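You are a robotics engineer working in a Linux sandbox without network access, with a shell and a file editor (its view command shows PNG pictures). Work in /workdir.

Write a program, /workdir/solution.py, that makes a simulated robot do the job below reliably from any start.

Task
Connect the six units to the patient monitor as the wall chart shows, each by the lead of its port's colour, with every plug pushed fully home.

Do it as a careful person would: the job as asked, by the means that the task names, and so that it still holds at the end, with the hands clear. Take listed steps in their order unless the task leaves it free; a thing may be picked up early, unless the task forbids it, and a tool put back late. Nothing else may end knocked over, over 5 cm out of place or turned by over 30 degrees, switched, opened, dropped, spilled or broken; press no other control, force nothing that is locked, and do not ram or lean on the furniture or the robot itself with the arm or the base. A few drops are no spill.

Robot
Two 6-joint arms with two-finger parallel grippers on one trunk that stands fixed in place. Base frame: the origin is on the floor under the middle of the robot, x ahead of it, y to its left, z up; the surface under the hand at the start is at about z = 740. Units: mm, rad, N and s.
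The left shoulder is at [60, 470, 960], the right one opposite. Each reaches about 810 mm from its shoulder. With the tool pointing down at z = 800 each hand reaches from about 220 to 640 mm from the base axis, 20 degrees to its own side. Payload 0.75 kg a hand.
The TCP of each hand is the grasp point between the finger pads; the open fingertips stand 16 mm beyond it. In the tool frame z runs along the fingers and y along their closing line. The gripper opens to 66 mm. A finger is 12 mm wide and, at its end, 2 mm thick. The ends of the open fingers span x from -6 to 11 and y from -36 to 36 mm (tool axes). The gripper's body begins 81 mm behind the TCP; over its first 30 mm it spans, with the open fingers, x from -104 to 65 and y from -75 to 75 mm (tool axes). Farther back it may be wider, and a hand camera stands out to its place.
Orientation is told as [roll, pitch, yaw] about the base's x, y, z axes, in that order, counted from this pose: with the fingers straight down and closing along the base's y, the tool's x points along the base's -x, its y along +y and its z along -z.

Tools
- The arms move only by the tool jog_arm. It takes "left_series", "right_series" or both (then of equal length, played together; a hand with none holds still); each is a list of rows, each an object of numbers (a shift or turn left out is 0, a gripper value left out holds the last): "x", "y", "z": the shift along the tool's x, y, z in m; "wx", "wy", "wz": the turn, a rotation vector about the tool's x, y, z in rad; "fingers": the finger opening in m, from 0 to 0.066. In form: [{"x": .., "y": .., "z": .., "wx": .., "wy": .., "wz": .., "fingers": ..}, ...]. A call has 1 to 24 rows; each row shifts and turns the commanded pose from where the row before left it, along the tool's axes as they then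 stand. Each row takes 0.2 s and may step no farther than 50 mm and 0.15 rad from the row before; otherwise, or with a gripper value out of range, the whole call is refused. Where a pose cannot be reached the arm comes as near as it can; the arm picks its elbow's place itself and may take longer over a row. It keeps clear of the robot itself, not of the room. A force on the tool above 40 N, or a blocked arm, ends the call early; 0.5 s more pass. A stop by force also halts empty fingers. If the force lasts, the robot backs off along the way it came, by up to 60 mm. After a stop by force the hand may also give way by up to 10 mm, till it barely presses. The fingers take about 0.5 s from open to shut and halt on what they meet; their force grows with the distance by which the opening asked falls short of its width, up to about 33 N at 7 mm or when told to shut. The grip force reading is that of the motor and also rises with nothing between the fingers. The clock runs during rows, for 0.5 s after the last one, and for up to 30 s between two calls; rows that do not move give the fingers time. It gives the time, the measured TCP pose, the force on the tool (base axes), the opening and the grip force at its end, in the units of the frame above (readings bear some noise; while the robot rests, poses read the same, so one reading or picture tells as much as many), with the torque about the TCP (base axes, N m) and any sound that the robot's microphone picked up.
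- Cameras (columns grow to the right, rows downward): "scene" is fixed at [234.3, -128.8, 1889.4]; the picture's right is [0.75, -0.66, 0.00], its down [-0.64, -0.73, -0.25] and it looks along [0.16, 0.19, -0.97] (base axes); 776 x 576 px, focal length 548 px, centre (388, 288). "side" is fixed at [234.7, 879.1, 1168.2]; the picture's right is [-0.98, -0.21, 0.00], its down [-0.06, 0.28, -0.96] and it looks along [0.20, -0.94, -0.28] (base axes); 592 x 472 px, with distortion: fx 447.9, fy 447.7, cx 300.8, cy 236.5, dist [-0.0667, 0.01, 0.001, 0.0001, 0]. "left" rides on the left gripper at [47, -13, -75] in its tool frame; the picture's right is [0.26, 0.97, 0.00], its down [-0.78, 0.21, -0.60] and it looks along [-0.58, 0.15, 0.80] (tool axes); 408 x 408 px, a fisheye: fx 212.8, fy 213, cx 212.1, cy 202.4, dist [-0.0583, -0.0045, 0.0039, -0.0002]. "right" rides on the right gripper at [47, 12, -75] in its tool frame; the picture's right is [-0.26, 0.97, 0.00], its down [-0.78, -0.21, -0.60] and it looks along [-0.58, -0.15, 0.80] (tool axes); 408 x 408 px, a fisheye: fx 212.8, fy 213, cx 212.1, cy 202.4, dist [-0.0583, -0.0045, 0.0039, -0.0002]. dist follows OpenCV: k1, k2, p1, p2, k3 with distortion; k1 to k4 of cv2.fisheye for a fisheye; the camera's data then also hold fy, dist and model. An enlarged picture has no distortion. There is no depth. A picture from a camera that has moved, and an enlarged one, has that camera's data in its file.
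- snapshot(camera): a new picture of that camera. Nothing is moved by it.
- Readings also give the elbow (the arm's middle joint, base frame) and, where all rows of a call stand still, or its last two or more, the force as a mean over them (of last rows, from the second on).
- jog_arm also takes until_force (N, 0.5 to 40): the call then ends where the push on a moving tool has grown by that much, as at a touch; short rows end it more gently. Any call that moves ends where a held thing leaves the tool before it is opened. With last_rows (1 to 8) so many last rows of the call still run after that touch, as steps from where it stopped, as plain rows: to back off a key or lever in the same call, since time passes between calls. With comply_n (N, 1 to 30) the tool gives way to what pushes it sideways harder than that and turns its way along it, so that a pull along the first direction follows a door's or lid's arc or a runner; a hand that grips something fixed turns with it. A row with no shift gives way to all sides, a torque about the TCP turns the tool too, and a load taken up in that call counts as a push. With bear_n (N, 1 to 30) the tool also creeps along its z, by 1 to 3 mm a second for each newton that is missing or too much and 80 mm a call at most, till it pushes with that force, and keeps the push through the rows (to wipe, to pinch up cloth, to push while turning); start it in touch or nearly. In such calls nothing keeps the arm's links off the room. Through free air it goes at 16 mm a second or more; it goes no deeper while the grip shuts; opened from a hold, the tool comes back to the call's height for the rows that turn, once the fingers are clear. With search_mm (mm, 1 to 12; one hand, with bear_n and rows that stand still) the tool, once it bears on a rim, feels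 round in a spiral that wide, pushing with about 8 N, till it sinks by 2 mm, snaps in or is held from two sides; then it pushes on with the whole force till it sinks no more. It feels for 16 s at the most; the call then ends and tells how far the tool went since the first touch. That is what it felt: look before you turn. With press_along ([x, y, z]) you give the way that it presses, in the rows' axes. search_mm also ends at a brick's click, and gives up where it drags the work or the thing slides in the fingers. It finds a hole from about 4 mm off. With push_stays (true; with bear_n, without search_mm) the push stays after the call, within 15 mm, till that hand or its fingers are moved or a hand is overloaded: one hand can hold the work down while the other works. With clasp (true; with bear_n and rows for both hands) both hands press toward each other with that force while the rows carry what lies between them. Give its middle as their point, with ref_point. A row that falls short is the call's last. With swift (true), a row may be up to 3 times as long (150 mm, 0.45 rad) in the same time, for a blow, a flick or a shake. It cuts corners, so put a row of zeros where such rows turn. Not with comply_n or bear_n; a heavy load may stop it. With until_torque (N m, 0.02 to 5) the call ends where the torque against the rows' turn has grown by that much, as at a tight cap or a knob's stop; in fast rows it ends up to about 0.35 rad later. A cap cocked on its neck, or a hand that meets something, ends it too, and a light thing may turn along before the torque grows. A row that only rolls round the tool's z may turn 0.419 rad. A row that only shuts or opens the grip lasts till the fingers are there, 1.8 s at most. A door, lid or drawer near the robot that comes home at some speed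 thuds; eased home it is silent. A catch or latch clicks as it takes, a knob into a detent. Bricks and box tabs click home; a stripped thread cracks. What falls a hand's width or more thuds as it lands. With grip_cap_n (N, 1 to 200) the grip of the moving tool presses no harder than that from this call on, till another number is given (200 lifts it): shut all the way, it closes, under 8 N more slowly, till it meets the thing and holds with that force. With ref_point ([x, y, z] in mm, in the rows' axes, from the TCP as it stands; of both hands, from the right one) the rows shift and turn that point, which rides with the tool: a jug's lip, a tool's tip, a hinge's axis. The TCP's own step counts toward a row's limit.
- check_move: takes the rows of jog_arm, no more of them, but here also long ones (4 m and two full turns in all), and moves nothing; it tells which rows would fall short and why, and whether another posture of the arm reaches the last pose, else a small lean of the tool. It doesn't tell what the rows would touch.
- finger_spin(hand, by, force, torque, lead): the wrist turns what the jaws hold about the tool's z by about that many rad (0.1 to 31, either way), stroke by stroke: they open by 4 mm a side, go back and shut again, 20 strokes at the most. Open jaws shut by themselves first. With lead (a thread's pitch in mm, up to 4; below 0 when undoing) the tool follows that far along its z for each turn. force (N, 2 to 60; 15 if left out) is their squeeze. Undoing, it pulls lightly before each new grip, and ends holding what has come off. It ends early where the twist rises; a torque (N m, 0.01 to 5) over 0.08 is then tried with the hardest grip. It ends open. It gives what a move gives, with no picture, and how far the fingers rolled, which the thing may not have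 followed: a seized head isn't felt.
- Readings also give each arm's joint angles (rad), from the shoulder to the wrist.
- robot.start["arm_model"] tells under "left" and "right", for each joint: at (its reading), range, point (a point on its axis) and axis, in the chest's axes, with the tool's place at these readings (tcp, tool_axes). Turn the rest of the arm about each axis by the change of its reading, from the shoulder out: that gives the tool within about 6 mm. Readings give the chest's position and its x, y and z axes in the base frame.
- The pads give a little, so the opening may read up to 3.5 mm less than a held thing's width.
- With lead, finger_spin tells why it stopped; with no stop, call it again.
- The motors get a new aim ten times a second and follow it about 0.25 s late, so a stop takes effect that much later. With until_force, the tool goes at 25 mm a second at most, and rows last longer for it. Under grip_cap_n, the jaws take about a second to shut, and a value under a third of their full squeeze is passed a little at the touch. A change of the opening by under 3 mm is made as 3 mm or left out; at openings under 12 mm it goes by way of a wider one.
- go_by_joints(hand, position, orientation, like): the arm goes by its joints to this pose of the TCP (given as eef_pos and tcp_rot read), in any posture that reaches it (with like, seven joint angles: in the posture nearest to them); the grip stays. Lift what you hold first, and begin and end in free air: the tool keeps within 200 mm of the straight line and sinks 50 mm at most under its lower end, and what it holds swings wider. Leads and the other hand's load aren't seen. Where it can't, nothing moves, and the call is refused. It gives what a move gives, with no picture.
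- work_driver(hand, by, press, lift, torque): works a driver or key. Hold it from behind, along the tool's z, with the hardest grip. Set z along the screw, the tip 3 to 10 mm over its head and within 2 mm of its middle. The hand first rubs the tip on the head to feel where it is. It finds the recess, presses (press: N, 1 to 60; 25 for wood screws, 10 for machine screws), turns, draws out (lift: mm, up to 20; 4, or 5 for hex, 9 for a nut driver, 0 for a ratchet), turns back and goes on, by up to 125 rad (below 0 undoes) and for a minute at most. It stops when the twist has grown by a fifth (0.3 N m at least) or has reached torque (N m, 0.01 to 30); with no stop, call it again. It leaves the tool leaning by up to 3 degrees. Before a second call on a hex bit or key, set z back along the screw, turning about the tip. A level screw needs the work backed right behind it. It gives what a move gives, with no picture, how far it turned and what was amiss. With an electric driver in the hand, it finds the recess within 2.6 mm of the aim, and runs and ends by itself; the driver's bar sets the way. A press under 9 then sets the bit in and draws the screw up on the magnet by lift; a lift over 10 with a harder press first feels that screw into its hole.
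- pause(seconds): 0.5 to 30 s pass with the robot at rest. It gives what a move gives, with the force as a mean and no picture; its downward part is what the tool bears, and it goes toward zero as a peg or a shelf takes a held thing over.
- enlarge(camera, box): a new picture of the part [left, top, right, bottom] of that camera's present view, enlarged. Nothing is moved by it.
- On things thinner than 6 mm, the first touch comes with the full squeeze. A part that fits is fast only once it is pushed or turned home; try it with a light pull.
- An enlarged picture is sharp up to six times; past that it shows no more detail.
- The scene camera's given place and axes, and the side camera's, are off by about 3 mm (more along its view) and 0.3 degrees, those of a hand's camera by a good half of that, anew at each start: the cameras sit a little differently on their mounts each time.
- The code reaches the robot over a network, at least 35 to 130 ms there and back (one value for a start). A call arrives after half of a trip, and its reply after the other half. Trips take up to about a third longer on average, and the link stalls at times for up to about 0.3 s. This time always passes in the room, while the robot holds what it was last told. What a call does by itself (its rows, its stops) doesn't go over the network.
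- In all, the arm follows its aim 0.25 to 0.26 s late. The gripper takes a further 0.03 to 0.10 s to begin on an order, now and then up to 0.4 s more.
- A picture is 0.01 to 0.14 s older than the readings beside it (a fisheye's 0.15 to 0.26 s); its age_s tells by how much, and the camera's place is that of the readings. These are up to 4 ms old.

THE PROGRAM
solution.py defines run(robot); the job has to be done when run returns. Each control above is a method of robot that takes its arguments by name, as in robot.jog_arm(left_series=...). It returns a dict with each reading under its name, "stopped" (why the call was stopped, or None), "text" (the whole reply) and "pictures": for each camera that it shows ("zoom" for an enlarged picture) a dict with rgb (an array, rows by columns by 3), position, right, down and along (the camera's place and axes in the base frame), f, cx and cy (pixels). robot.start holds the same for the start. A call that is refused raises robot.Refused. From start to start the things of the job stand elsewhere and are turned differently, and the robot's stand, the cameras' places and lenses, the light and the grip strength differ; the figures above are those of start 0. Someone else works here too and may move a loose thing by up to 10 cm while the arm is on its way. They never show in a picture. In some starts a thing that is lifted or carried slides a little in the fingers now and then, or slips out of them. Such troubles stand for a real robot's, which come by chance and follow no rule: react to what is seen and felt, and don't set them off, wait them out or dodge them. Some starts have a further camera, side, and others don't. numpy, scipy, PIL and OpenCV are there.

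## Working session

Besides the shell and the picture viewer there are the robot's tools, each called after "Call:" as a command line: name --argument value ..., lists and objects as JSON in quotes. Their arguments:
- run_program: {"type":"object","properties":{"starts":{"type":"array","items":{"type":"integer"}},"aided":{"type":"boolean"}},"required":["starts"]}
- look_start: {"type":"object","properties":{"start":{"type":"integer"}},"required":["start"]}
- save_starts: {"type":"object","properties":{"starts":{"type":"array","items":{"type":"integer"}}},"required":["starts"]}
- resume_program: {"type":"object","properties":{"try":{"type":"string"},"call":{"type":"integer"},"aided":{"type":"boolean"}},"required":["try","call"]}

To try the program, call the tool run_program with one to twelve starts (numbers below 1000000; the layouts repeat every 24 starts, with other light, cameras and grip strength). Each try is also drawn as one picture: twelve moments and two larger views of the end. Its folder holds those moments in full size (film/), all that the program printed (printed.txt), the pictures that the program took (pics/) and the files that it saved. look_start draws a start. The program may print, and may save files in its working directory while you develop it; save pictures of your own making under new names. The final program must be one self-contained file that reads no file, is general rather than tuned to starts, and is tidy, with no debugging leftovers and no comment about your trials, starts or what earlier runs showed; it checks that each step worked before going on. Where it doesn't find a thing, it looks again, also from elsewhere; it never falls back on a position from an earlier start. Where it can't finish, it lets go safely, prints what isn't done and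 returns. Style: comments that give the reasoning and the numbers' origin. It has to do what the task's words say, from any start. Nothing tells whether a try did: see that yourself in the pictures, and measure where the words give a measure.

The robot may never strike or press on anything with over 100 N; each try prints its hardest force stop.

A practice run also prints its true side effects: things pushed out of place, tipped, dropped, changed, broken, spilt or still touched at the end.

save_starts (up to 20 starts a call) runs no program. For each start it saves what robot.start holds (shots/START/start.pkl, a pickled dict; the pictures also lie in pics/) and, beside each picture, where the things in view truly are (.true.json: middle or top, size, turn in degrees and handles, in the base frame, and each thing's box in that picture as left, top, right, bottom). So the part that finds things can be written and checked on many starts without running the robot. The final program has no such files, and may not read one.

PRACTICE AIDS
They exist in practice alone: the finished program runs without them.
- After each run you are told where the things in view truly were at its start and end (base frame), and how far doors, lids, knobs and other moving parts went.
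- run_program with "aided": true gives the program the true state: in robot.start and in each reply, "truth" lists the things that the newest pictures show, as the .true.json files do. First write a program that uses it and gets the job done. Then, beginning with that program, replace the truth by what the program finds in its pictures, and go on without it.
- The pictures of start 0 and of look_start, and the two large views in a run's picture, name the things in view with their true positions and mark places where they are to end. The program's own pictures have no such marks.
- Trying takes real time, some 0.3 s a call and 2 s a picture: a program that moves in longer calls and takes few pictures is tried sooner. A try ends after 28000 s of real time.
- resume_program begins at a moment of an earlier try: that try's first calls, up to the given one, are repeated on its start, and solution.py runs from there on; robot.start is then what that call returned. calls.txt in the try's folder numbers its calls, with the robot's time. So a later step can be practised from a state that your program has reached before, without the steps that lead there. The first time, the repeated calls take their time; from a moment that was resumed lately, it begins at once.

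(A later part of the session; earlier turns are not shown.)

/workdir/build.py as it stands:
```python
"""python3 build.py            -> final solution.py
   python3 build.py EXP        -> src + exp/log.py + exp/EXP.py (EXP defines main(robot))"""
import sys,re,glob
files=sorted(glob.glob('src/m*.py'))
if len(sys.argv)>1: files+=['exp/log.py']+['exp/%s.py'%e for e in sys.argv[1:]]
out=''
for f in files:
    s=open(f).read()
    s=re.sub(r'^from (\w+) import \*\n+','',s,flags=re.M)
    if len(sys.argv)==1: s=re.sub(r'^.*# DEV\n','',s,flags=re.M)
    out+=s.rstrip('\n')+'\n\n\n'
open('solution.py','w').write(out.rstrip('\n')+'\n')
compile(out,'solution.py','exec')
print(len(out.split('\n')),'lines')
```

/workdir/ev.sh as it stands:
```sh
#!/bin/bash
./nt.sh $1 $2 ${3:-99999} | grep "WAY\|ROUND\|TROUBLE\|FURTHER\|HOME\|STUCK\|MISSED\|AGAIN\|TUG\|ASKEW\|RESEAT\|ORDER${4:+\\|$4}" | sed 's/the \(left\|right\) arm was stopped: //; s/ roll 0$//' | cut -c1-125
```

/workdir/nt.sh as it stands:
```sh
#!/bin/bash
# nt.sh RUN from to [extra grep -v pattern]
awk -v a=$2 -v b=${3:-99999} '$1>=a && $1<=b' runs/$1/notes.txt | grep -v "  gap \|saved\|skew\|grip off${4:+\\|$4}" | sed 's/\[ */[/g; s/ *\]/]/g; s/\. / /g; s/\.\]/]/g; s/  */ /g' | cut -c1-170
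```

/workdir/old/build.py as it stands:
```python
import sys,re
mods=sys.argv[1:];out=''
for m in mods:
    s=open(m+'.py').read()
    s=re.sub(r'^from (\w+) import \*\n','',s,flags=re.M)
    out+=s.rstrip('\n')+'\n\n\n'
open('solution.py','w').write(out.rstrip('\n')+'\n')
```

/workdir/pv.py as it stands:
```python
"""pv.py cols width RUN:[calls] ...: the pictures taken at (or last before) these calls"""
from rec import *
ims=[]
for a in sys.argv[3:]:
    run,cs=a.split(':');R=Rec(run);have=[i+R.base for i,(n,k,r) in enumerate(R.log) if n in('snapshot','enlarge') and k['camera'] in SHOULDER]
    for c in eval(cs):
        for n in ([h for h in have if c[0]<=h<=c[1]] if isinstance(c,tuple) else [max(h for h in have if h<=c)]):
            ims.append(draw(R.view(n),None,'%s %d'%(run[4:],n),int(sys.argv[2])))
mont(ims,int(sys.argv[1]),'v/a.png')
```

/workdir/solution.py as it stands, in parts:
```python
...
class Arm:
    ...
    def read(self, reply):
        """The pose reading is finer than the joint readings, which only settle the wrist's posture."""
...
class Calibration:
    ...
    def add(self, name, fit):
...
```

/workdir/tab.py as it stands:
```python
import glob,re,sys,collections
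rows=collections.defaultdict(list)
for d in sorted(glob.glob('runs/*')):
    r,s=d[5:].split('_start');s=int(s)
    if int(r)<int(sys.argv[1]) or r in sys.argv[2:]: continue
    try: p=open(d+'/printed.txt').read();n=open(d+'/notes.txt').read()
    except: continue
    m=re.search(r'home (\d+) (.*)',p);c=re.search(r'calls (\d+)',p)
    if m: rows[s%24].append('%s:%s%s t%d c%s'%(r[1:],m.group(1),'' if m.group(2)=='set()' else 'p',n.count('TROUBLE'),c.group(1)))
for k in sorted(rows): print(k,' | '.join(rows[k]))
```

```bash
cd /workdir && cat > lint.py <<'E'
import ast,re,collections,builtins
src=open('solution.py').read();t=ast.parse(src)
loads=collections.Counter(n.id for n in ast.walk(t) if isinstance(n,ast.Name) and isinstance(n.ctx,ast.Load))
attrs=collections.Counter(n.attr for n in ast.walk(t) if isinstance(n,ast.Attribute) and isinstance(n.ctx,ast.Load))
defined=set(dir(builtins))
for n in ast.walk(t):
    if isinstance(n,(ast.FunctionDef,ast.ClassDef)):
        defined.add(n.name)
        if not loads[n.name] and not attrs[n.name] and not n.name.startswith('__'): print('unused def',n.name)
    if isinstance(n,ast.Name) and isinstance(n.ctx,ast.Store): defined.add(n.id)
    if isinstance(n,ast.arg): defined.add(n.arg)
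    if isinstance(n,ast.alias): defined.add((n.asname or n.name))
    if isinstance(n,ast.ExceptHandler) and n.name: defined.add(n.name)
    if isinstance(n,ast.Attribute) and isinstance(n.ctx,ast.Store) and not attrs[n.attr]: print('unused attr',n.attr,n.lineno)
    if isinstance(n,ast.FunctionDef):
        l={x.id for x in ast.walk(n) if isinstance(x,ast.Name) and isinstance(x.ctx,ast.Load)}
        s={x.id for x in ast.walk(n) if isinstance(x,ast.Name) and isinstance(x.ctx,ast.Store)}|{a.arg for a in n.args.args}
        for u in s-l-{'_','self'}: print('unused local',n.name,u)
for n in t.body:
    if isinstance(n,ast.Assign):
        for x in ast.walk(n):
            if isinstance(x,ast.Name) and isinstance(x.ctx,ast.Store) and not loads[x.id]: print('unused global',x.id)
print('undefined',set(loads)-defined)
E
python3 lint.py; python3 build.py common e11; rm -rf src_055; cp -r src src_055
```

```text
unused def run
unused local near_other view
undefined set()
2701 lines
```

Call:
run_program --starts '[300,301,302,303,304,305,306,307,308,309,310,311]'

```text
start 300: the program ran to its end; ended at 1322 s after 894 calls; force stops 1, the hardest at 40 N; side effects: none; picture: runs/055_start300/film.png
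truly, at the start (base frame, mm): red lead middle [301.0, 169.0, 744.0]; red plug middle [221.0, 284.0, 747.0], turned 23.0 degrees; red plug middle [262.0, 308.0, 747.0], turned 20.0 degrees; blue lead middle [299.0, 164.0, 745.0]; blue plug middle [322.0, 290.0, 747.0], turned -26.0 degrees; blue plug middle [368.0, 272.0, 747.0], turned -19.0 degrees; yellow lead middle [300.0, -73.0, 743.0]; yellow plug middle [254.0, 19.0, 747.0], turned 14.0 degrees; yellow plug middle [299.0, 30.0, 747.0], turned 14.0 degrees; orange lead middle [396.0, 113.0, 743.0]; orange plug middle [399.0, 9.0, 747.0], turned -166.0 degrees; orange plug middle [443.0, 21.0, 747.0], turned -166.0 degrees; green lead middle [366.0, -235.0, 743.0]; green plug middle [342.0, -363.0, 747.0], turned 180.0 degrees; green plug middle [388.0, -363.0, 747.0], turned 180.0 degrees; black lead middle [465.0, -164.0, 743.0]
truly, at the end (base frame, mm): red lead middle [387.0, 214.0, 766.0]; red plug middle [443.0, 403.0, 780.0], turned -80.0 degrees; red plug middle [496.0, 66.0, 780.0], turned -82.0 degrees; blue lead middle [401.0, 143.0, 760.0]; blue plug middle [460.0, 291.0, 780.0], turned -79.0 degrees; blue plug middle [501.0, 30.0, 780.0], turned -82.0 degrees; yellow lead middle [414.0, 129.0, 761.0]; yellow plug middle [482.0, 193.0, 780.0], turned -70.0 degrees; yellow plug middle [501.0, 103.0, 780.0], turned -81.0 degrees; orange lead middle [439.0, -129.0, 761.0]; orange plug middle [541.0, -157.0, 780.0], turned -81.0 degrees; orange plug middle [528.0, -75.0, 780.0], turned -81.0 degrees; green lead middle [425.0, -154.0, 761.0]; green plug middle [550.0, -267.0, 780.0], turned -79.0 degrees; green plug middle [509.0, -6.0, 780.0], turned -81.0 degrees; black lead middle [431.0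, -221.0, 759.0]
Trouble: the yellow plug lies out of reach
Trouble: no loose yellow plug was found
Trouble: something lies under the fingers
home 12 set()
calls 894 real 3095 s, in calls 2865 s

start 301: the program ran to its end; ended at 1083 s after 774 calls; force stops 0; side effects: none; picture: runs/055_start301/film.png
truly, at the start (base frame, mm): red lead middle [262.0, 114.0, 743.0]; red plug middle [262.0, 257.0, 747.0], turned -10.0 degrees; red plug middle [308.0, 249.0, 747.0], turned -10.0 degrees; blue lead middle [333.0, 200.0, 743.0]; blue plug middle [343.0, 330.0, 747.0], turned -25.0 degrees; blue plug middle [385.0, 311.0, 747.0], turned -25.0 degrees; yellow lead middle [298.0, -142.0, 743.0]; yellow plug middle [288.0, -40.0, 747.0], turned -7.0 degrees; yellow plug middle [334.0, -45.0, 747.0], turned -7.0 degrees; orange lead middle [454.0, 38.0, 743.0]; orange plug middle [420.0, -60.0, 747.0], turned 174.0 degrees; orange plug middle [466.0, -64.0, 747.0], turned 174.0 degrees; green lead middle [555.0, -368.0, 795.0]; green plug middle [485.0, -443.0, 747.0], turned 154.0 degrees; green plug middle [526.0, -463.0, 747.0], turned 154.0 degrees; black lead middle [412.0, -229.0, 743.0]
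truly, at the end (base frame, mm): red lead middle [370.0, 229.0, 760.0]; red plug middle [447.0, 419.0, 780.0], turned -78.0 degrees; red plug middle [500.0, 77.0, 780.0], turned -82.0 degrees; blue lead middle [387.0, 160.0, 759.0]; blue plug middle [464.0, 316.0, 780.0], turned -81.0 degrees; blue plug middle [506.0, 41.0, 780.0], turned -82.0 degrees; yellow lead middle [401.0, 156.0, 763.0]; yellow plug middle [487.0, 226.0, 780.0], turned -81.0 degrees; yellow plug middle [505.0, 114.0, 780.0], turned -82.0 degrees; orange lead middle [442.0, -122.0, 764.0]; orange plug middle [546.0, -152.0, 780.0], turned -81.0 degrees; orange plug middle [532.0, -64.0, 780.0], turned -81.0 degrees; green lead middle [422.0, -128.0, 765.0]; green plug middle [550.0, -241.0, 780.0], turned -83.0 degrees; green plug middle [513.0, 6.0, 780.0], turned -81.0 degrees; black lead middle [430.0, -207.0, 761.0]
Trouble: the left arm was stopped: out of reach
home 12 set()
calls 774 real 2459 s, in calls 2277 s

start 302: the program ran to its end; ended at 1255 s after 845 calls; force stops 1, the hardest at 40 N; side effects: none; picture: runs/055_start302/film.png
truly, at the start (base frame, mm): red lead middle [248.0, 255.0, 743.0]; red plug middle [248.0, 398.0, 747.0], turned -9.0 degrees; red plug middle [294.0, 390.0, 747.0], turned -9.0 degrees; blue lead middle [449.0, 233.0, 743.0]; blue plug middle [384.0, 343.0, 747.0], turned 20.0 degrees; blue plug middle [427.0, 359.0, 747.0], turned 20.0 degrees; yellow lead middle [333.0, -136.0, 744.0]; yellow plug middle [318.0, -28.0, 747.0], turned -5.0 degrees; yellow plug middle [384.0, -47.0, 747.0], turned -12.0 degrees; orange lead middle [430.0, -3.0, 743.0]; orange plug middle [438.0, -106.0, 747.0], turned -162.0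 degrees; orange plug middle [482.0, -92.0, 747.0], turned -162.0 degrees; green lead middle [351.0, -186.0, 745.0]; green plug middle [362.0, -308.0, 747.0], turned -153.0 degrees; green plug middle [403.0, -310.0, 747.0], turned -171.0 degrees; black lead middle [444.0, -237.0, 745.0]
truly, at the end (base frame, mm): red lead middle [384.0, 205.0, 760.0]; red plug middle [459.0, 389.0, 780.0], turned -69.0 degrees; red plug middle [527.0, 78.0, 780.0], turned -79.0 degrees; blue lead middle [402.0, 137.0, 760.0]; blue plug middle [482.0, 283.0, 780.0], turned -71.0 degrees; blue plug middle [534.0, 42.0, 780.0], turned -80.0 degrees; yellow lead middle [488.0, 175.0, 796.0]; yellow plug middle [530.0, 115.0, 780.0], turned 100.0 degrees; yellow plug middle [511.0, 199.0, 780.0], turned 103.0 degrees; orange lead middle [480.0, -123.0, 760.0]; orange plug middle [583.0, -147.0, 780.0], turned -79.0 degrees; orange plug middle [566.0, -62.0, 780.0], turned -78.0 degrees; green lead middle [505.0, -147.0, 782.0]; green plug middle [587.0, -252.0, 780.0], turned -92.0 degrees; green plug middle [543.0, 7.0, 780.0], turned -77.0 degrees; black lead middle [524.0, -192.0, 790.0]
home 12 set()
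calls 845 real 3109 s, in calls 2854 s

start 303: the program ran to its end; ended at 2194 s after 1324 calls; force stops 6, the hardest at 47 N; side effects: none; picture: runs/055_start303/film.png
truly, at the start (base frame, mm): red lead middle [574.0, 432.0, 799.0]; red plug middle [519.0, 521.0, 747.0], turned 25.0 degrees; red plug middle [561.0, 541.0, 747.0], turned 25.0 degrees; blue lead middle [414.0, 327.0, 743.0]; blue plug middle [472.0, 440.0, 747.0], turned -37.0 degrees; blue plug middle [508.0, 413.0, 747.0], turned -37.0 degrees; yellow lead middle [345.0, 39.0, 743.0]; yellow plug middle [347.0, 142.0, 747.0], turned -14.0 degrees; yellow plug middle [391.0, 131.0, 747.0], turned -14.0 degrees; orange lead middle [424.0, 61.0, 743.0]; orange plug middle [389.0, -36.0, 747.0], turned 173.0 degrees; orange plug middle [435.0, -42.0, 747.0], turned 173.0 degrees; green lead middle [330.0, -103.0, 743.0]; green plug middle [297.0, -215.0, 747.0], turned 163.0 degrees; green plug middle [341.0, -229.0, 747.0], turned 163.0 degrees; black lead middle [398.0, -203.0, 743.0]
truly, at the end (base frame, mm): red lead middle [471.0, 300.0, 782.0]; red plug middle [552.0, 158.0, 780.0], turned 81.0 degrees; red plug middle [595.0, 438.0, 779.0], turned -99.0 degrees; blue lead middle [466.0, 263.0, 762.0]; blue plug middle [578.0, 354.0, 780.0], turned -107.0 degrees; blue plug middle [546.0, 124.0, 779.0], turned -101.0 degrees; yellow lead middle [483.0, 260.0, 761.0]; yellow plug middle [577.0, 275.0, 780.0], turned -107.0 degrees; yellow plug middle [567.0, 192.0, 780.0], turned -99.0 degrees; orange lead middle [437.0, -46.0, 764.0]; orange plug middle [513.0, -135.0, 780.0], turned -108.0 degrees; orange plug middle [540.0, 14.0, 780.0], turned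 -99.0 degrees; green lead middle [431.0, -71.0, 758.0]; green plug middle [492.0, -242.0, 780.0], turned -100.0 degrees; green plug middle [542.0, 86.0, 780.0], turned -97.0 degrees; black lead middle [413.0, -115.0, 758.0]
Trouble: the orange plug is not seen in the fingers
Trouble: the left arm was stopped: stopped in row 5 (left hand): the arm was blocked (hand on something outside); the commanded pose is now the measured one
Trouble: the red plug lies out of reach
Trouble: the red plug lies out of reach
Trouble: the left arm was stopped: stopped in row 5 (left hand): the arm was blocked (hand on something outside); the commanded pose is now the measured one
Trouble: the left arm was stopped: stopped in row 14 (left hand): the force on the tool passed its limit at 47 N (the readings are from after the stop); the commanded pose is now the measured one
Trouble: the left arm was stopped: stopped in row 7 (left hand): the arm was blocked (hand on something outside); the commanded pose is now the measured one
Trouble: the right arm was stopped: stopped in row 11 (right hand): the force on the tool passed its limit at 40 N (the readings are from after the stop); the commanded pose is now the measured one
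Trouble: the left arm was stopped: stopped in row 6 (left hand): the force on the tool passed its limit at 43 N (the readings are from after the stop); the commanded pose is now the measured one
Trouble: the right arm was stopped: stopped in row 16 (right hand): the force on the tool passed its limit at 45 N (the readings are from after the stop); the commanded pose is now the measured one
Trouble: the left arm was stopped: stopped in row 5 (left hand): the force on the tool passed its limit at 42 N (the readings are from after the stop); the commanded pose is now the measured one
Trouble: the left arm was stopped: stopped in row 3 (left hand): the force on the tool passed its limit at 42 N (the readings are from after the stop); the commanded pose is now the measured one
Trouble: a device that stands off the rail cannot be reached
home 12 set()
calls 1324 real 4926 s, in calls 4445 s

start 304: the program ran to its end; ended at 1008 s after 680 calls; force stops 0; side effects: none; picture: runs/055_start304/film.png
truly, at the start (base frame, mm): red lead middle [261.0, 370.0, 743.0]; red plug middle [286.0, 511.0, 747.0], turned -19.0 degrees; red plug middle [329.0, 496.0, 747.0], turned -19.0 degrees; blue lead middle [351.0, 234.0, 743.0]; blue plug middle [312.0, 331.0, 747.0], turned 39.0 degrees; blue plug middle [348.0, 360.0, 747.0], turned 39.0 degrees; yellow lead middle [320.0, -68.0, 743.0]; yellow plug middle [266.0, 20.0, 747.0], turned 19.0 degrees; yellow plug middle [309.0, 35.0, 747.0], turned 20.0 degrees; orange lead middle [402.0, 103.0, 743.0]; orange plug middle [396.0, 0.0, 747.0], turned -170.0 degrees; orange plug middle [442.0, 8.0, 747.0], turned -170.0 degrees; green lead middle [245.0, -114.0, 743.0]; green plug middle [275.0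, -241.0, 747.0], turned -156.0 degrees; green plug middle [317.0, -222.0, 747.0], turned -156.0 degrees; black lead middle [386.0, -231.0, 743.0]
truly, at the end (base frame, mm): red lead middle [342.0, 251.0, 761.0]; red plug middle [426.0, 433.0, 780.0], turned -82.0 degrees; red plug middle [471.0, 99.0, 780.0], turned -82.0 degrees; blue lead middle [364.0, 193.0, 762.0]; blue plug middle [440.0, 330.0, 780.0], turned -82.0 degrees; blue plug middle [476.0, 63.0, 780.0], turned -83.0 degrees; yellow lead middle [373.0, 168.0, 761.0]; yellow plug middle [461.0, 232.0, 780.0], turned -78.0 degrees; yellow plug middle [476.0, 136.0, 780.0], turned -83.0 degrees; orange lead middle [409.0, -96.0, 764.0]; orange plug middle [511.0, -124.0, 780.0], turned -82.0 degrees; orange plug middle [500.0, -43.0, 780.0], turned -82.0 degrees; green lead middle [394.0, -116.0, 762.0]; green plug middle [517.0, -231.0, 781.0], turned -83.0 degrees; green plug middle [482.0, 27.0, 780.0], turned -82.0 degrees; black lead middle [396.0, -167.0, 756.0]
home 12 set()
calls 680 real 2199 s, in calls 2075 s

start 305: the program ran to its end; ended at 1365 s after 857 calls; force stops 1, the hardest at 40 N; side effects: none; picture: runs/055_start305/film.png
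truly, at the start (base frame, mm): red lead middle [413.0, 241.0, 743.0]; red plug middle [456.0, 377.0, 747.0], turned -27.0 degrees; red plug middle [497.0, 356.0, 747.0], turned -27.0 degrees; blue lead middle [465.0, 26.0, 746.0]; blue plug middle [473.0, 149.0, 747.0], turned -10.0 degrees; blue plug middle [519.0, 142.0, 747.0], turned -10.0 degrees; yellow lead middle [328.0, -243.0, 743.0]; yellow plug middle [274.0, -155.0, 747.0], turned 19.0 degrees; yellow plug middle [318.0, -140.0, 747.0], turned 19.0 degrees; orange lead middle [460.0, 19.0, 743.0]; orange plug middle [413.0, -73.0, 747.0], turned 166.0 degrees; orange plug middle [457.0, -84.0, 747.0], turned 166.0 degrees; green lead middle [438.0, -519.0, 790.0]; green plug middle [352.0, -582.0, 747.0], turned 144.0 degrees; green plug middle [390.0, -609.0, 747.0], turned 144.0 degrees; black lead middle [392.0, -303.0, 743.0]
truly, at the end (base frame, mm): red lead middle [428.0, 110.0, 761.0]; red plug middle [554.0, 267.0, 781.0], turned -94.0 degrees; red plug middle [517.0, -68.0, 780.0], turned -97.0 degrees; blue lead middle [424.0, 43.0, 758.0]; blue plug middle [543.0, 162.0, 780.0], turned -96.0 degrees; blue plug middle [513.0, -103.0, 780.0], turned -97.0 degrees; yellow lead middle [441.0, 26.0, 762.0]; yellow plug middle [542.0, 65.0, 780.0], turned -96.0 degrees; yellow plug middle [532.0, -33.0, 780.0], turned -96.0 degrees; orange lead middle [411.0, -252.0, 762.0]; orange plug middle [501.0, -313.0, 780.0], turned -96.0 degrees; orange plug middle [512.0, -212.0, 780.0], turned -96.0 degrees; green lead middle [392.0, -255.0, 760.0]; green plug middle [482.0, -403.0, 780.0], turned -97.0 degrees; green plug middle [511.0, -140.0, 780.0], turned -96.0 degrees; black lead middle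 [378.0, -322.0, 760.0]
home 12 set()
calls 856 real 2957 s, in calls 2673 s

start 306: the program ran to its end; ended at 1174 s after 790 calls; force stops 0; side effects: none; picture: runs/055_start306/film.png
truly, at the start (base frame, mm): red lead middle [330.0, 374.0, 743.0]; red plug middle [329.0, 516.0, 747.0], turned -9.0 degrees; red plug middle [375.0, 509.0, 747.0], turned -9.0 degrees; blue lead middle [417.0, 267.0, 743.0]; blue plug middle [388.0, 387.0, 747.0], turned 13.0 degrees; blue plug middle [432.0, 397.0, 747.0], turned 13.0 degrees; yellow lead middle [352.0, -27.0, 743.0]; yellow plug middle [298.0, 61.0, 747.0], turned 19.0 degrees; yellow plug middle [342.0, 76.0, 747.0], turned 19.0 degrees; orange lead middle [453.0, 201.0, 777.0]; orange plug middle [403.0, 143.0, 747.0], turned 155.0 degrees; orange plug middle [445.0, 124.0, 747.0], turned 155.0 degrees; green lead middle [391.0, -121.0, 743.0]; green plug middle [308.0, -221.0, 747.0], turned 151.0 degrees; green plug middle [348.0, -244.0, 747.0], turned 151.0 degrees; black lead middle [488.0, -206.0, 743.0]
truly, at the end (base frame, mm): red lead middle [391.0, 280.0, 760.0]; red plug middle [488.0, 462.0, 780.0], turned -76.0 degrees; red plug middle [506.0, 119.0, 780.0], turned -88.0 degrees; blue lead middle [400.0, 218.0, 760.0]; blue plug middle [497.0, 355.0, 780.0], turned -87.0 degrees; blue plug middle [508.0, 83.0, 780.0], turned -88.0 degrees; yellow lead middle [414.0, 194.0, 763.0]; yellow plug middle [506.0, 255.0, 780.0], turned -75.0 degrees; yellow plug middle [515.0, 155.0, 780.0], turned -88.0 degrees; orange lead middle [436.0, -80.0, 799.0]; orange plug middle [526.0, -117.0, 780.0], turned -89.0 degrees; orange plug middle [522.0, -25.0, 780.0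], turned -86.0 degrees; green lead middle [409.0, -89.0, 761.0]; green plug middle [521.0, -214.0, 781.0], turned -88.0 degrees; green plug middle [511.0, 46.0, 780.0], turned -85.0 degrees; black lead middle [444.0, -144.0, 772.0]
Trouble: the yellow lead cannot be drawn off what it lies on
Trouble: the yellow lead cannot be drawn off what it lies on
Trouble: the yellow lead cannot be drawn off what it lies on
home 12 set()
calls 789 real 2638 s, in calls 2413 s

start 307: the program ran to its end; ended at 1109 s after 761 calls; force stops 0; side effects: none; picture: runs/055_start307/film.png
truly, at the start (base frame, mm): red lead middle [396.0, 439.0, 743.0]; red plug middle [367.0, 579.0, 747.0], turned 2.0 degrees; red plug middle [413.0, 581.0, 747.0], turned 2.0 degrees; blue lead middle [409.0, 279.0, 744.0]; blue plug middle [391.0, 405.0, 747.0], turned -2.0 degrees; blue plug middle [437.0, 404.0, 747.0], turned -2.0 degrees; yellow lead middle [330.0, 43.0, 743.0]; yellow plug middle [304.0, 143.0, 747.0], turned 2.0 degrees; yellow plug middle [350.0, 144.0, 747.0], turned 2.0 degrees; orange lead middle [468.0, 239.0, 743.0]; orange plug middle [427.0, 144.0, 747.0], turned 170.0 degrees; orange plug middle [473.0, 136.0, 747.0], turned 170.0 degrees; green lead middle [294.0, -182.0, 743.0]; green plug middle [313.0, -311.0, 747.0], turned -161.0 degrees; green plug middle [357.0, -296.0, 747.0], turned -161.0 degrees; black lead middle [414.0, -52.0, 743.0]
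truly, at the end (base frame, mm): red lead middle [401.0, 340.0, 760.0]; red plug middle [501.0, 508.0, 780.0], turned -91.0 degrees; red plug middle [518.0, 181.0, 780.0], turned -88.0 degrees; blue lead middle [411.0, 275.0, 759.0]; blue plug middle [507.0, 413.0, 780.0], turned -86.0 degrees; blue plug middle [520.0, 145.0, 780.0], turned -88.0 degrees; yellow lead middle [427.0, 260.0, 763.0]; yellow plug middle [519.0, 316.0, 780.0], turned -79.0 degrees; yellow plug middle [527.0, 217.0, 780.0], turned -87.0 degrees; orange lead middle [438.0, -11.0, 768.0]; orange plug middle [538.0, -53.0, 780.0], turned -89.0 degrees; orange plug middle [535.0, 37.0, 780.0], turned -87.0 degrees; green lead middle [422.0, -26.0, 761.0]; green plug middle [536.0, -150.0, 780.0], turned -87.0 degrees; green plug middle [524.0, 109.0, 780.0], turned -86.0 degrees; black lead middle [420.0, -96.0, 758.0]
home 12 set()
calls 761 real 2385 s, in calls 2218 s

start 308: the program ran to its end; ended at 1061 s after 688 calls; force stops 1, the hardest at 40 N; side effects: none; picture: runs/055_start308/film.png
truly, at the start (base frame, mm): red lead middle [438.0, 262.0, 743.0]; red plug middle [485.0, 393.0, 747.0], turned -22.0 degrees; red plug middle [528.0, 376.0, 747.0], turned -22.0 degrees; blue lead middle [443.0, 147.0, 743.0]; blue plug middle [485.0, 267.0, 747.0], turned -30.0 degrees; blue plug middle [525.0, 244.0, 747.0], turned -30.0 degrees; yellow lead middle [293.0, -103.0, 743.0]; yellow plug middle [284.0, 0.0, 747.0], turned -8.0 degrees; yellow plug middle [330.0, -7.0, 747.0], turned -8.0 degrees; orange lead middle [450.0, -28.0, 743.0]; orange plug middle [370.0, -93.0, 747.0], turned 143.0 degrees; orange plug middle [407.0, -121.0, 747.0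], turned 143.0 degrees; green lead middle [285.0, -420.0, 743.0]; green plug middle [292.0, -535.0, 747.0], turned 172.0 degrees; green plug middle [338.0, -541.0, 747.0], turned 172.0 degrees; black lead middle [391.0, -277.0, 743.0]
truly, at the end (base frame, mm): red lead middle [451.0, 161.0, 759.0]; red plug middle [595.0, 288.0, 780.0], turned -103.0 degrees; red plug middle [524.0, -22.0, 780.0], turned -104.0 degrees; blue lead middle [442.0, 91.0, 758.0]; blue plug middle [574.0, 190.0, 780.0], turned -103.0 degrees; blue plug middle [515.0, -57.0, 780.0], turned -104.0 degrees; yellow lead middle [458.0, 81.0, 768.0]; yellow plug middle [562.0, 95.0, 780.0], turned -103.0 degrees; yellow plug middle [542.0, 11.0, 780.0], turned -103.0 degrees; orange lead middle [410.0, -195.0, 762.0]; orange plug middle [473.0, -265.0, 780.0], turned -111.0 degrees; orange plug middle [501.0, -165.0, 780.0], turned -103.0 degrees; green lead middle [377.0, -212.0, 762.0]; green plug middle [444.0, -366.0, 780.0], turned -104.0 degrees; green plug middle [509.0, -93.0, 780.0], turned -103.0 degrees; black lead middle [354.0, -265.0, 758.0]
home 12 set()
calls 688 real 2430 s, in calls 2240 s

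start 309: the program ran to its end; ended at 1051 s after 744 calls; force stops 1, the hardest at 40 N; side effects: none; picture: runs/055_start309/film.png
truly, at the start (base frame, mm): red lead middle [315.0, 138.0, 743.0]; red plug middle [247.0, 263.0, 747.0], turned 5.0 degrees; red plug middle [292.0, 267.0, 747.0], turned 5.0 degrees; blue lead middle [398.0, 162.0, 743.0]; blue plug middle [374.0, 288.0, 747.0], turned 1.0 degrees; blue plug middle [420.0, 288.0, 747.0], turned 1.0 degrees; yellow lead middle [319.0, -65.0, 743.0]; yellow plug middle [302.0, 37.0, 747.0], turned -3.0 degrees; yellow plug middle [348.0, 34.0, 747.0], turned -3.0 degrees; orange lead middle [412.0, 33.0, 745.0]; orange plug middle [416.0, -70.0, 747.0], turned -165.0 degrees; orange plug middle [460.0, -58.0, 747.0], turned -165.0 degrees; green lead middle [327.0, -304.0, 743.0]; green plug middle [361.0, -429.0, 747.0], turned -154.0 degrees; green plug middle [403.0, -409.0, 747.0], turned -154.0 degrees; black lead middle [464.0, -168.0, 743.0]
truly, at the end (base frame, mm): red lead middle [392.0, 187.0, 760.0]; red plug middle [467.0, 383.0, 780.0], turned -71.0 degrees; red plug middle [523.0, 58.0, 780.0], turned -82.0 degrees; blue lead middle [411.0, 141.0, 756.0]; blue plug middle [486.0, 286.0, 779.0], turned -80.0 degrees; blue plug middle [529.0, 23.0, 780.0], turned -82.0 degrees; yellow lead middle [426.0, 121.0, 767.0]; yellow plug middle [512.0, 194.0, 780.0], turned -80.0 degrees; yellow plug middle [528.0, 95.0, 780.0], turned -81.0 degrees; orange lead middle [466.0, -134.0, 765.0]; orange plug middle [569.0, -158.0, 780.0], turned -81.0 degrees; orange plug middle [557.0, -82.0, 780.0], turned -81.0 degrees; green lead middle [453.0, -159.0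, 761.0]; green plug middle [579.0, -271.0, 781.0], turned -81.0 degrees; green plug middle [537.0, -13.0, 780.0], turned -80.0 degrees; black lead middle [464.0, -226.0, 756.0]
home 12 set()
calls 744 real 2499 s, in calls 2322 s

start 310: the program ran to its end; ended at 1677 s after 957 calls; force stops 1, the hardest at 40 N; side effects: none; picture: runs/055_start310/film.png
truly, at the start (base frame, mm): red lead middle [357.0, 277.0, 744.0]; red plug middle [253.0, 376.0, 747.0], turned 37.0 degrees; red plug middle [290.0, 401.0, 747.0], turned 33.0 degrees; blue lead middle [368.0, 415.0, 743.0]; blue plug middle [319.0, 533.0, 747.0], turned 12.0 degrees; blue plug middle [364.0, 543.0, 747.0], turned 12.0 degrees; yellow lead middle [326.0, 105.0, 743.0]; yellow plug middle [317.0, 208.0, 747.0], turned -8.0 degrees; yellow plug middle [363.0, 201.0, 747.0], turned -8.0 degrees; orange lead middle [399.0, 263.0, 743.0]; orange plug middle [430.0, 166.0, 747.0], turned -149.0 degrees; orange plug middle [471.0, 188.0, 747.0], turned -148.0 degrees; green lead middle [375.0, -14.0, 743.0]; green plug middle [357.0, -142.0, 747.0], turned -178.0 degrees; green plug middle [403.0, -140.0, 747.0], turned -178.0 degrees; black lead middle [437.0, -123.0, 743.0]
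truly, at the end (base frame, mm): red lead middle [367.0, 376.0, 760.0]; red plug middle [437.0, 562.0, 780.0], turned -76.0 degrees; red plug middle [511.0, 243.0, 780.0], turned -77.0 degrees; blue lead middle [393.0, 313.0, 756.0]; blue plug middle [461.0, 460.0, 780.0], turned -77.0 degrees; blue plug middle [519.0, 208.0, 780.0], turned -78.0 degrees; yellow lead middle [408.0, 301.0, 763.0]; yellow plug middle [493.0, 367.0, 780.0], turned -77.0 degrees; yellow plug middle [512.0, 280.0, 780.0], turned -77.0 degrees; orange lead middle [470.0, 32.0, 762.0]; orange plug middle [574.0, 3.0, 780.0], turned -80.0 degrees; orange plug middle [552.0, 105.0, 780.0], turned -78.0 degrees; green lead middle [457.0, 16.0, 760.0]; green plug middle [589.0, -99.0, 780.0], turned -83.0 degrees; green plug middle [529.0, 173.0, 780.0], turned -76.0 degrees; black lead middle [467.0, -43.0, 760.0]
Trouble: the black plug is no longer where it was
home 12 set()
calls 957 real 3739 s, in calls 3284 s

start 311: the program ran to its end; ended at 1185 s after 792 calls; force stops 1, the hardest at 45 N; side effects: none; picture: runs/055_start311/film.png
truly, at the start (base frame, mm): red lead middle [373.0, 430.0, 747.0]; red plug middle [309.0, 555.0, 747.0], turned 13.0 degrees; red plug middle [354.0, 565.0, 747.0], turned 13.0 degrees; blue lead middle [335.0, 361.0, 743.0]; blue plug middle [279.0, 476.0, 747.0], turned 16.0 degrees; blue plug middle [323.0, 489.0, 747.0], turned 16.0 degrees; yellow lead middle [325.0, 4.0, 743.0]; yellow plug middle [285.0, 99.0, 747.0], turned 10.0 degrees; yellow plug middle [330.0, 107.0, 747.0], turned 10.0 degrees; orange lead middle [335.0, 205.0, 743.0]; orange plug middle [392.0, 119.0, 747.0], turned -133.0 degrees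; orange plug middle [424.0, 153.0, 747.0], turned -133.0 degrees; green lead middle [349.0, -180.0, 743.0]; green plug middle [381.0, -305.0, 747.0], turned -155.0 degrees; green plug middle [423.0, -286.0, 747.0], turned -155.0 degrees; black lead middle [473.0, -95.0, 743.0]
truly, at the end (base frame, mm): red lead middle [349.0, 294.0, 759.0]; red plug middle [423.0, 479.0, 780.0], turned -76.0 degrees; red plug middle [492.0, 175.0, 780.0], turned -78.0 degrees; blue lead middle [368.0, 240.0, 761.0]; blue plug middle [444.0, 388.0, 780.0], turned -77.0 degrees; blue plug middle [500.0, 139.0, 780.0], turned -78.0 degrees; yellow lead middle [388.0, 235.0, 765.0]; yellow plug middle [474.0, 301.0, 780.0], turned -77.0 degrees; yellow plug middle [494.0, 212.0, 780.0], turned -77.0 degrees; orange lead middle [451.0, -36.0, 764.0]; orange plug middle [557.0, -67.0, 780.0], turned -77.0 degrees; orange plug middle [533.0, 36.0, 780.0], turned -77.0 degrees; green lead middle [437.0, -50.0, 761.0]; green plug middle [569.0, -159.0, 781.0], turned -78.0 degrees; green plug middle [509.0, 104.0, 780.0], turned -77.0 degrees; black lead middle [447.0, -113.0, 756.0]
home 12 set()
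calls 792 real 2675 s, in calls 2475 s
```

```bash
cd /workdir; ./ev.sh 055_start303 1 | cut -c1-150
```

```text
179 ORDER ('yellow', 'orange', 'green', 'black', 'blue', 'red')
184 WAY yellow monitor [396 121 746 -1 -1 76] left [45 0 0 1] 
211 HOME yellow monitor [32.5 -0.3 -0.9]
219 WAY yellow yellow [354 246 746 -18 8 96] left [35 0 0 1] 
247 STUCK yellow yellow [24 -0.4 -0.8]
266 AGAIN yel/yel home
277 WAY orange monitor [442 -34 748 -2 -1 -98] left [45 0 0 1] 
308 HOME orange monitor [33.5 -0.8 -0.7] roll -15
318 WAY orange orange [415 -80 749 15 9 -50] right [45 0 0 1] 
327 TROUBLE the orange plug is not seen in the fingers
345 WAY orange orange [466 -126 749 -2 1 -45] right [45 0 0 1] 
374 HOME orange orange [32.7 -0.2 -0.9]
388 ROUND green monitor [346 -227 749 1 3 -107] right [20 0 0 6] [413 6 -27] 
415 WAY green monitor [413 7 749 -3 1 -20] left [45 0 0 1] 
439 HOME green monitor [14.6 -0.4 0.1]
451 WAY green green [304 -210 749 1 1 -109] right [45 0 0 1] 
479 HOME green green [14.9 -0.3 -0.1]
499 WAY black monitor [425 -339 750 -2 0 -78] right [45 0 0 1] 
522 HOME black monitor [10.6 0.3 0.5]
530 WAY black black [382 -269 753 -1 4 -60] right [45 0 0 1] 
552 HOME black black [11.2 0.5 -0.6]
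562 WAY blue monitor [517 411 748 2 -1 53] left [45 0 0 1] 
587 HOME blue monitor [10.5 -0.9 -0]
595 WAY blue blue [477 386 747 1 -1 67] left [25 0 0 1] 
623 HOME blue blue [18.4 4.5 -0.5]
631 ROUND red monitor [578 534 749 0 -0 128] left [0 0 -12 6] [577 526 48] pivot
664 HOME red monitor [8 -0.8 0.5]
703 TUG red [492 62 751 90 -3 -22] [437 90 748 0 0 -20] left [45 0 0 2] [551 174 748 0 0 -20]
713 TROUBLE stopped in row 5 (left hand): the arm was blocked (hand on something outside); the commanded pose is now the meas
757 TUG red [537 76 754 91 13 -62] [500 86 748 0 0 40] left [-25 1 0 2] [495 188 748 0 0 40]
792 WAY red red [500 151 752 12 1 -34] left [25 0 0 1] 
818 HOME red red [11.2 -0.2 -0.7]
884 TROUBLE the red plug lies out of reach
905 TROUBLE the red plug lies out of reach
920 TUG red [550 92 749 -2 5 -73] [519 138 748 0 0 150] left [45 1 0 2] [425 314 748 0 0 150]
937 TROUBLE stopped in row 5 (left hand): the arm was blocked (hand on something outside); the commanded pose is now the meas
947 TROUBLE stopped in row 14 (left hand): the force on the tool passed its limit at 47 N (the readings are from after the st
949 TROUBLE stopped in row 7 (left hand): the arm was blocked (hand on something outside); the commanded pose is now the meas
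953 WAY red monitor [458 259 747 -10 8 -72] left [45 0 0 1] 
964 ASKEW [401 174 748 0 0 -7]
971 RESEAT
975 ASKEW [401 175 748 0 0 -7]
992 TROUBLE stopped in row 11 (right hand): the force on the tool passed its limit at 40 N (the readings are from after the s
1001 ROUND red monitor [479 124 747 90 7 -33] left [20 0 -90 6] [431 405 27] 
1003 ROUND red monitor [479 126 752 -89 -1 -34] left [20 0 90 6] [379 263 -14] 
1006 TROUBLE stopped in row 6 (left hand): the force on the tool passed its limit at 43 N (the readings are from after the st
1019 TROUBLE stopped in row 16 (right hand): the force on the tool passed its limit at 45 N (the readings are from after the 
1028 ROUND red monitor [480 125 746 89 6 -35] left [20 0 -90 6] [379 262 -15] 
1031 TROUBLE stopped in row 5 (left hand): the force on the tool passed its limit at 42 N (the readings are from after the st
1046 TUG red [480 125 746 89 6 -35] [428 160 748 0 0 -50] left [0 0 0 2] [341 254 748 0 0 -50]
1049 TROUBLE stopped in row 3 (left hand): the force on the tool passed its limit at 42 N (the readings are from after the st
1091 TROUBLE a device that stands off the rail cannot be reached
1097 ROUND red monitor [489 122 752 89 1 -26] left [0 1 -90 6] [355 234 -6] 
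1190 ROUND red monitor [454 102 750 91 7 -46] left [20 0 -90 6] [354 238 -46] 
1221 ROUND red monitor [386 163 747 -78 2 -40] left [20 0 90 6] [384 345 -0] 
1223 ROUND red monitor [387 163 751 99 2 -40] left [20 0 -90 6] [385 345 0] 
1256 WAY red monitor [373 341 761 -56 5 53] left [45 0 11 1] 
1258 WAY red monitor [372 343 752 -8 13 54] left [45 0 0 1] 
1284 HOME red monitor [10.7 -0.4 0.1]
```

View /workdir/runs/055_start303/film.png

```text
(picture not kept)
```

```bash
cd /workdir && export OMP_NUM_THREADS=1; python3 tab.py 40 | cut -c1-200; for r in $(ls -d runs/0[45]* | awk -F'start' '$2%24==15' | grep -v "04[489]\|05[012]"); do echo $r; ./ev.sh ${r#runs/} 1 | grep " red \|ORDER" | head -6 | cut -c1-130; done; python3 pv.py 4 400 "055_start303:[629,(640,700)]"
```

```text
0 41:12 t0 c685 | 43:12 t0 c715
1 42:12 t1 c684
2 41:12p t10 c1299 | 43:9 t14 c1158 | 46:12 t3 c1012 | 46:12 t2 c912 | 47:12 t2 c901 | 53:12 t2 c992
3 41:12 t2 c852 | 43:12 t0 c760 | 46:12 t0 c756
4 41:12 t0 c683
6 41:12p t8 c1129 | 42:12 t0 c855 | 43:12 t3 c917 | 46:12 t7 c1182 | 47:12 t7 c1351 | 47:10 t18 c1397 | 53:12 t0 c823 | 53:12 t0 c946 | 54:12 t0 c806 | 54:12 t1 c878 | 54:6 t18 c863
7 41:12 t1 c733
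8 41:12 t0 c658 | 54:12 t0 c823
9 40:5 t8 c811 | 41:12 t6 c1029 | 43:12 t5 c1003 | 46:12 t8 c1543 | 47:9 t18 c1605 | 50:6 t2 c573 | 50:6 t1 c507 | 50:6 t0 c454 | 50:6 t0 c471 | 50:6 t0 c460 | 53:11 t18 c1353 | 53:12 t1 c814 | 54:12 
10 42:12 t0 c793
11 40:12 t5 c813 | 42:12 t0 c719
12 40:12 t2 c785 | 42:12 t2 c800 | 55:12 t3 c894
13 41:12 t3 c822 | 43:11 t5 c1831 | 46:12 t4 c1076 | 47:12 t1 c808 | 53:12 t1 c790 | 54:12 t2 c848 | 55:12 t1 c774
14 40:12 t2 c786 | 42:11 t14 c1097 | 43:12 t3 c1054 | 46:12 t1 c765 | 47:12 t1 c750 | 53:12 t1 c805 | 55:12 t0 c845
15 40:12 t1 c1086 | 42:12 t0 c727 | 46:10 t14 c1183 | 47:12 t0 c859 | 47:12 t1 c939 | 53:11 t18 c1857 | 54:12 t0 c914 | 54:12 t0 c858 | 55:12 t13 c1324
16 40:12 t1 c697 | 42:12 t0 c686 | 55:12 t0 c680
17 40:5 t8 c676 | 41:12 t6 c1185 | 43:12 t3 c1129 | 46:12 t2 c979 | 47:12 t10 c1414 | 50:6 t1 c604 | 50:6 t0 c537 | 50:6 t0 c536 | 50:6 t0 c545 | 50:6 t0 c547 | 50:6 t0 c545 | 53:11 t18 c1264 | 53:12 
18 41:12 t0 c701 | 55:12 t3 c789
19 40:12 t5 c904 | 42:12 t2 c1083 | 43:12 t5 c1046 | 55:12 t0 c761
20 40:12 t1 c738 | 42:12 t0 c692 | 54:12 t1 c866 | 55:12 t0 c688
21 40:12 t0 c654 | 42:12p t0 c1038 | 43:12 t0 c750 | 55:12 t0 c744
22 40:12 t3 c871 | 42:6 t14 c719 | 43:11p t14 c1336 | 46:12 t0 c782 | 46:12 t1 c1011 | 47:11p t18 c1678 | 53:12 t1 c845 | 55:12 t1 c957
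23 40:8 t2 c1109 | 41:12 t6 c1173 | 43:6 t14 c918 | 46:10 t14 c1313 | 47:12 t14 c1372 | 47:12 t0 c905 | 53:12 t0 c757 | 55:12 t0 c792
runs/040_start63
156 ORDER ('yellow', 'orange', 'green', 'black', 'blue', 'red')
671 ROUND red monitor [579 534 749 -0 -1 128] left [0 0 -12 6] [578 526 48] pivot
708 HOME red monitor [8.4 0.1 0.5]
716 WAY red red [479 373 746 7 1 66] left [25 0 0 1] 
739 HOME red red [9.4 0.5 0.9]
runs/042_start111
77 ROUND red off [526 517 748 2 -1 114] left [20 1 0 6] [407 535 74]
186 ORDER ('yellow', 'orange', 'green', 'black', 'blue', 'red')
615 ROUND red monitor [569 540 749 0 -1 124] left [20 0 0 6] [537 531 84] pivot
650 HOME red monitor [10.4 -0.5 -0]
658 WAY red red [439 501 748 -2 -1 84] left [25 0 0 1] 
687 HOME red red [10.8 0.5 0.4]
runs/046_start159
79 ROUND red off [525 518 749 1 -1 114] left [20 1 0 6] [407 536 74]
197 ORDER ('yellow', 'orange', 'green', 'black', 'red', 'blue')
785 ROUND red monitor [573 540 748 2 -1 106] left [0 0 0 6] [507 506 106] pivot
848 WAY red monitor [517 78 752 -0 -12 -29] left [45 0 0 1] 
873 HOME red monitor [10 -0.3 0.1]
881 WAY red red [431 460 748 -0 1 91] left [25 0 0 1] 
runs/047_start207
74 ROUND red off [525 518 750 2 -1 115] left [20 1 0 6] [407 535 75]
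209 ORDER ('yellow', 'orange', 'green', 'black', 'blue', 'red')
750 ROUND red monitor [569 542 750 0 0 128] left [20 0 0 6] [537 531 88] pivot
785 HOME red monitor [10.5 -0.6 -0.3]
793 WAY red red [438 505 748 0 -2 77] left [25 0 0 1] 
818 HOME red red [11.2 0.5 -0.5]
runs/047_start231
79 ROUND red off [525 518 749 1 0 114] left [20 1 0 6] [406 536 74]
230 ORDER ('yellow', 'orange', 'green', 'black', 'red', 'blue')
603 WAY red monitor [477 513 748 3 5 98] left [45 0 0 1] 
625 HOME red monitor [10.2 -0.2 0.2]
634 ROUND red red [613 501 746 -89 -0 38] left [0 0 62 6] [559 510 58] 
636 ROUND red red [610 501 751 90 0 38] left [0 0 -118 6] [559 509 58] 
runs/053_start255
73 ROUND red off [526 519 748 1 -1 115] left [20 1 0 6] [407 537 75]
219 ORDER ('yellow', 'orange', 'green', 'black', 'blue', 'red')
692 WAY red monitor [420 533 748 -0 -1 110] left [45 0 0 1] 
718 HOME red monitor [10 -0.2 0.3]
727 ROUND red red [615 488 754 -31 5 91] left [0 0 1 6] [521 473 91] pivot
729 TROUBLE the red plug lies out of reach
runs/054_start255
74 ROUND red off [525 518 749 2 -1 115] left [20 1 0 6] [407 536 75]
221 ORDER ('yellow', 'orange', 'green', 'black', 'blue', 'red')
680 WAY red monitor [388 571 748 1 1 151] left [45 0 0 1] 
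707 HOME red monitor [9.9 -0.9 0.3]
715 ROUND red red [546 527 753 90 2 92] left [20 0 -90 6] [571 493 92] 
748 ROUND red red [586 483 745 -7 0 82] left [-25 0 0 6] [520 463 102] pivot
runs/054_start279
79 ROUND red off [526 518 749 1 -0 114] left [20 1 0 6] [407 536 74]
229 ORDER ('yellow', 'orange', 'green', 'black', 'blue', 'red')
671 ROUND red monitor [575 541 750 1 -4 103] left [0 0 0 6] [538 500 83] pivot
723 HOME red monitor [9.7 -1 -0.5]
734 ROUND red red [414 420 743 -77 21 130] left [20 1 90 6] [478 440 90] 
737 ROUND red red [417 420 751 89 -12 127] left [20 0 -90 6] [481 440 87] 
runs/055_start303
179 ORDER ('yellow', 'orange', 'green', 'black', 'blue', 'red')
631 ROUND red monitor [578 534 749 0 -0 128] left [0 0 -12 6] [577 526 48] pivot
664 HOME red monitor [8 -0.8 0.5]
703 TUG red [492 62 751 90 -3 -22] [437 90 748 0 0 -20] left [45 0 0 2] [551 174 748 0 0 -20]
757 TUG red [537 76 754 91 13 -62] [500 86 748 0 0 40] left [-25 1 0 2] [495 188 748 0 0 40]
792 WAY red red [500 151 752 12 1 -34] left [25 0 0 1] 
```

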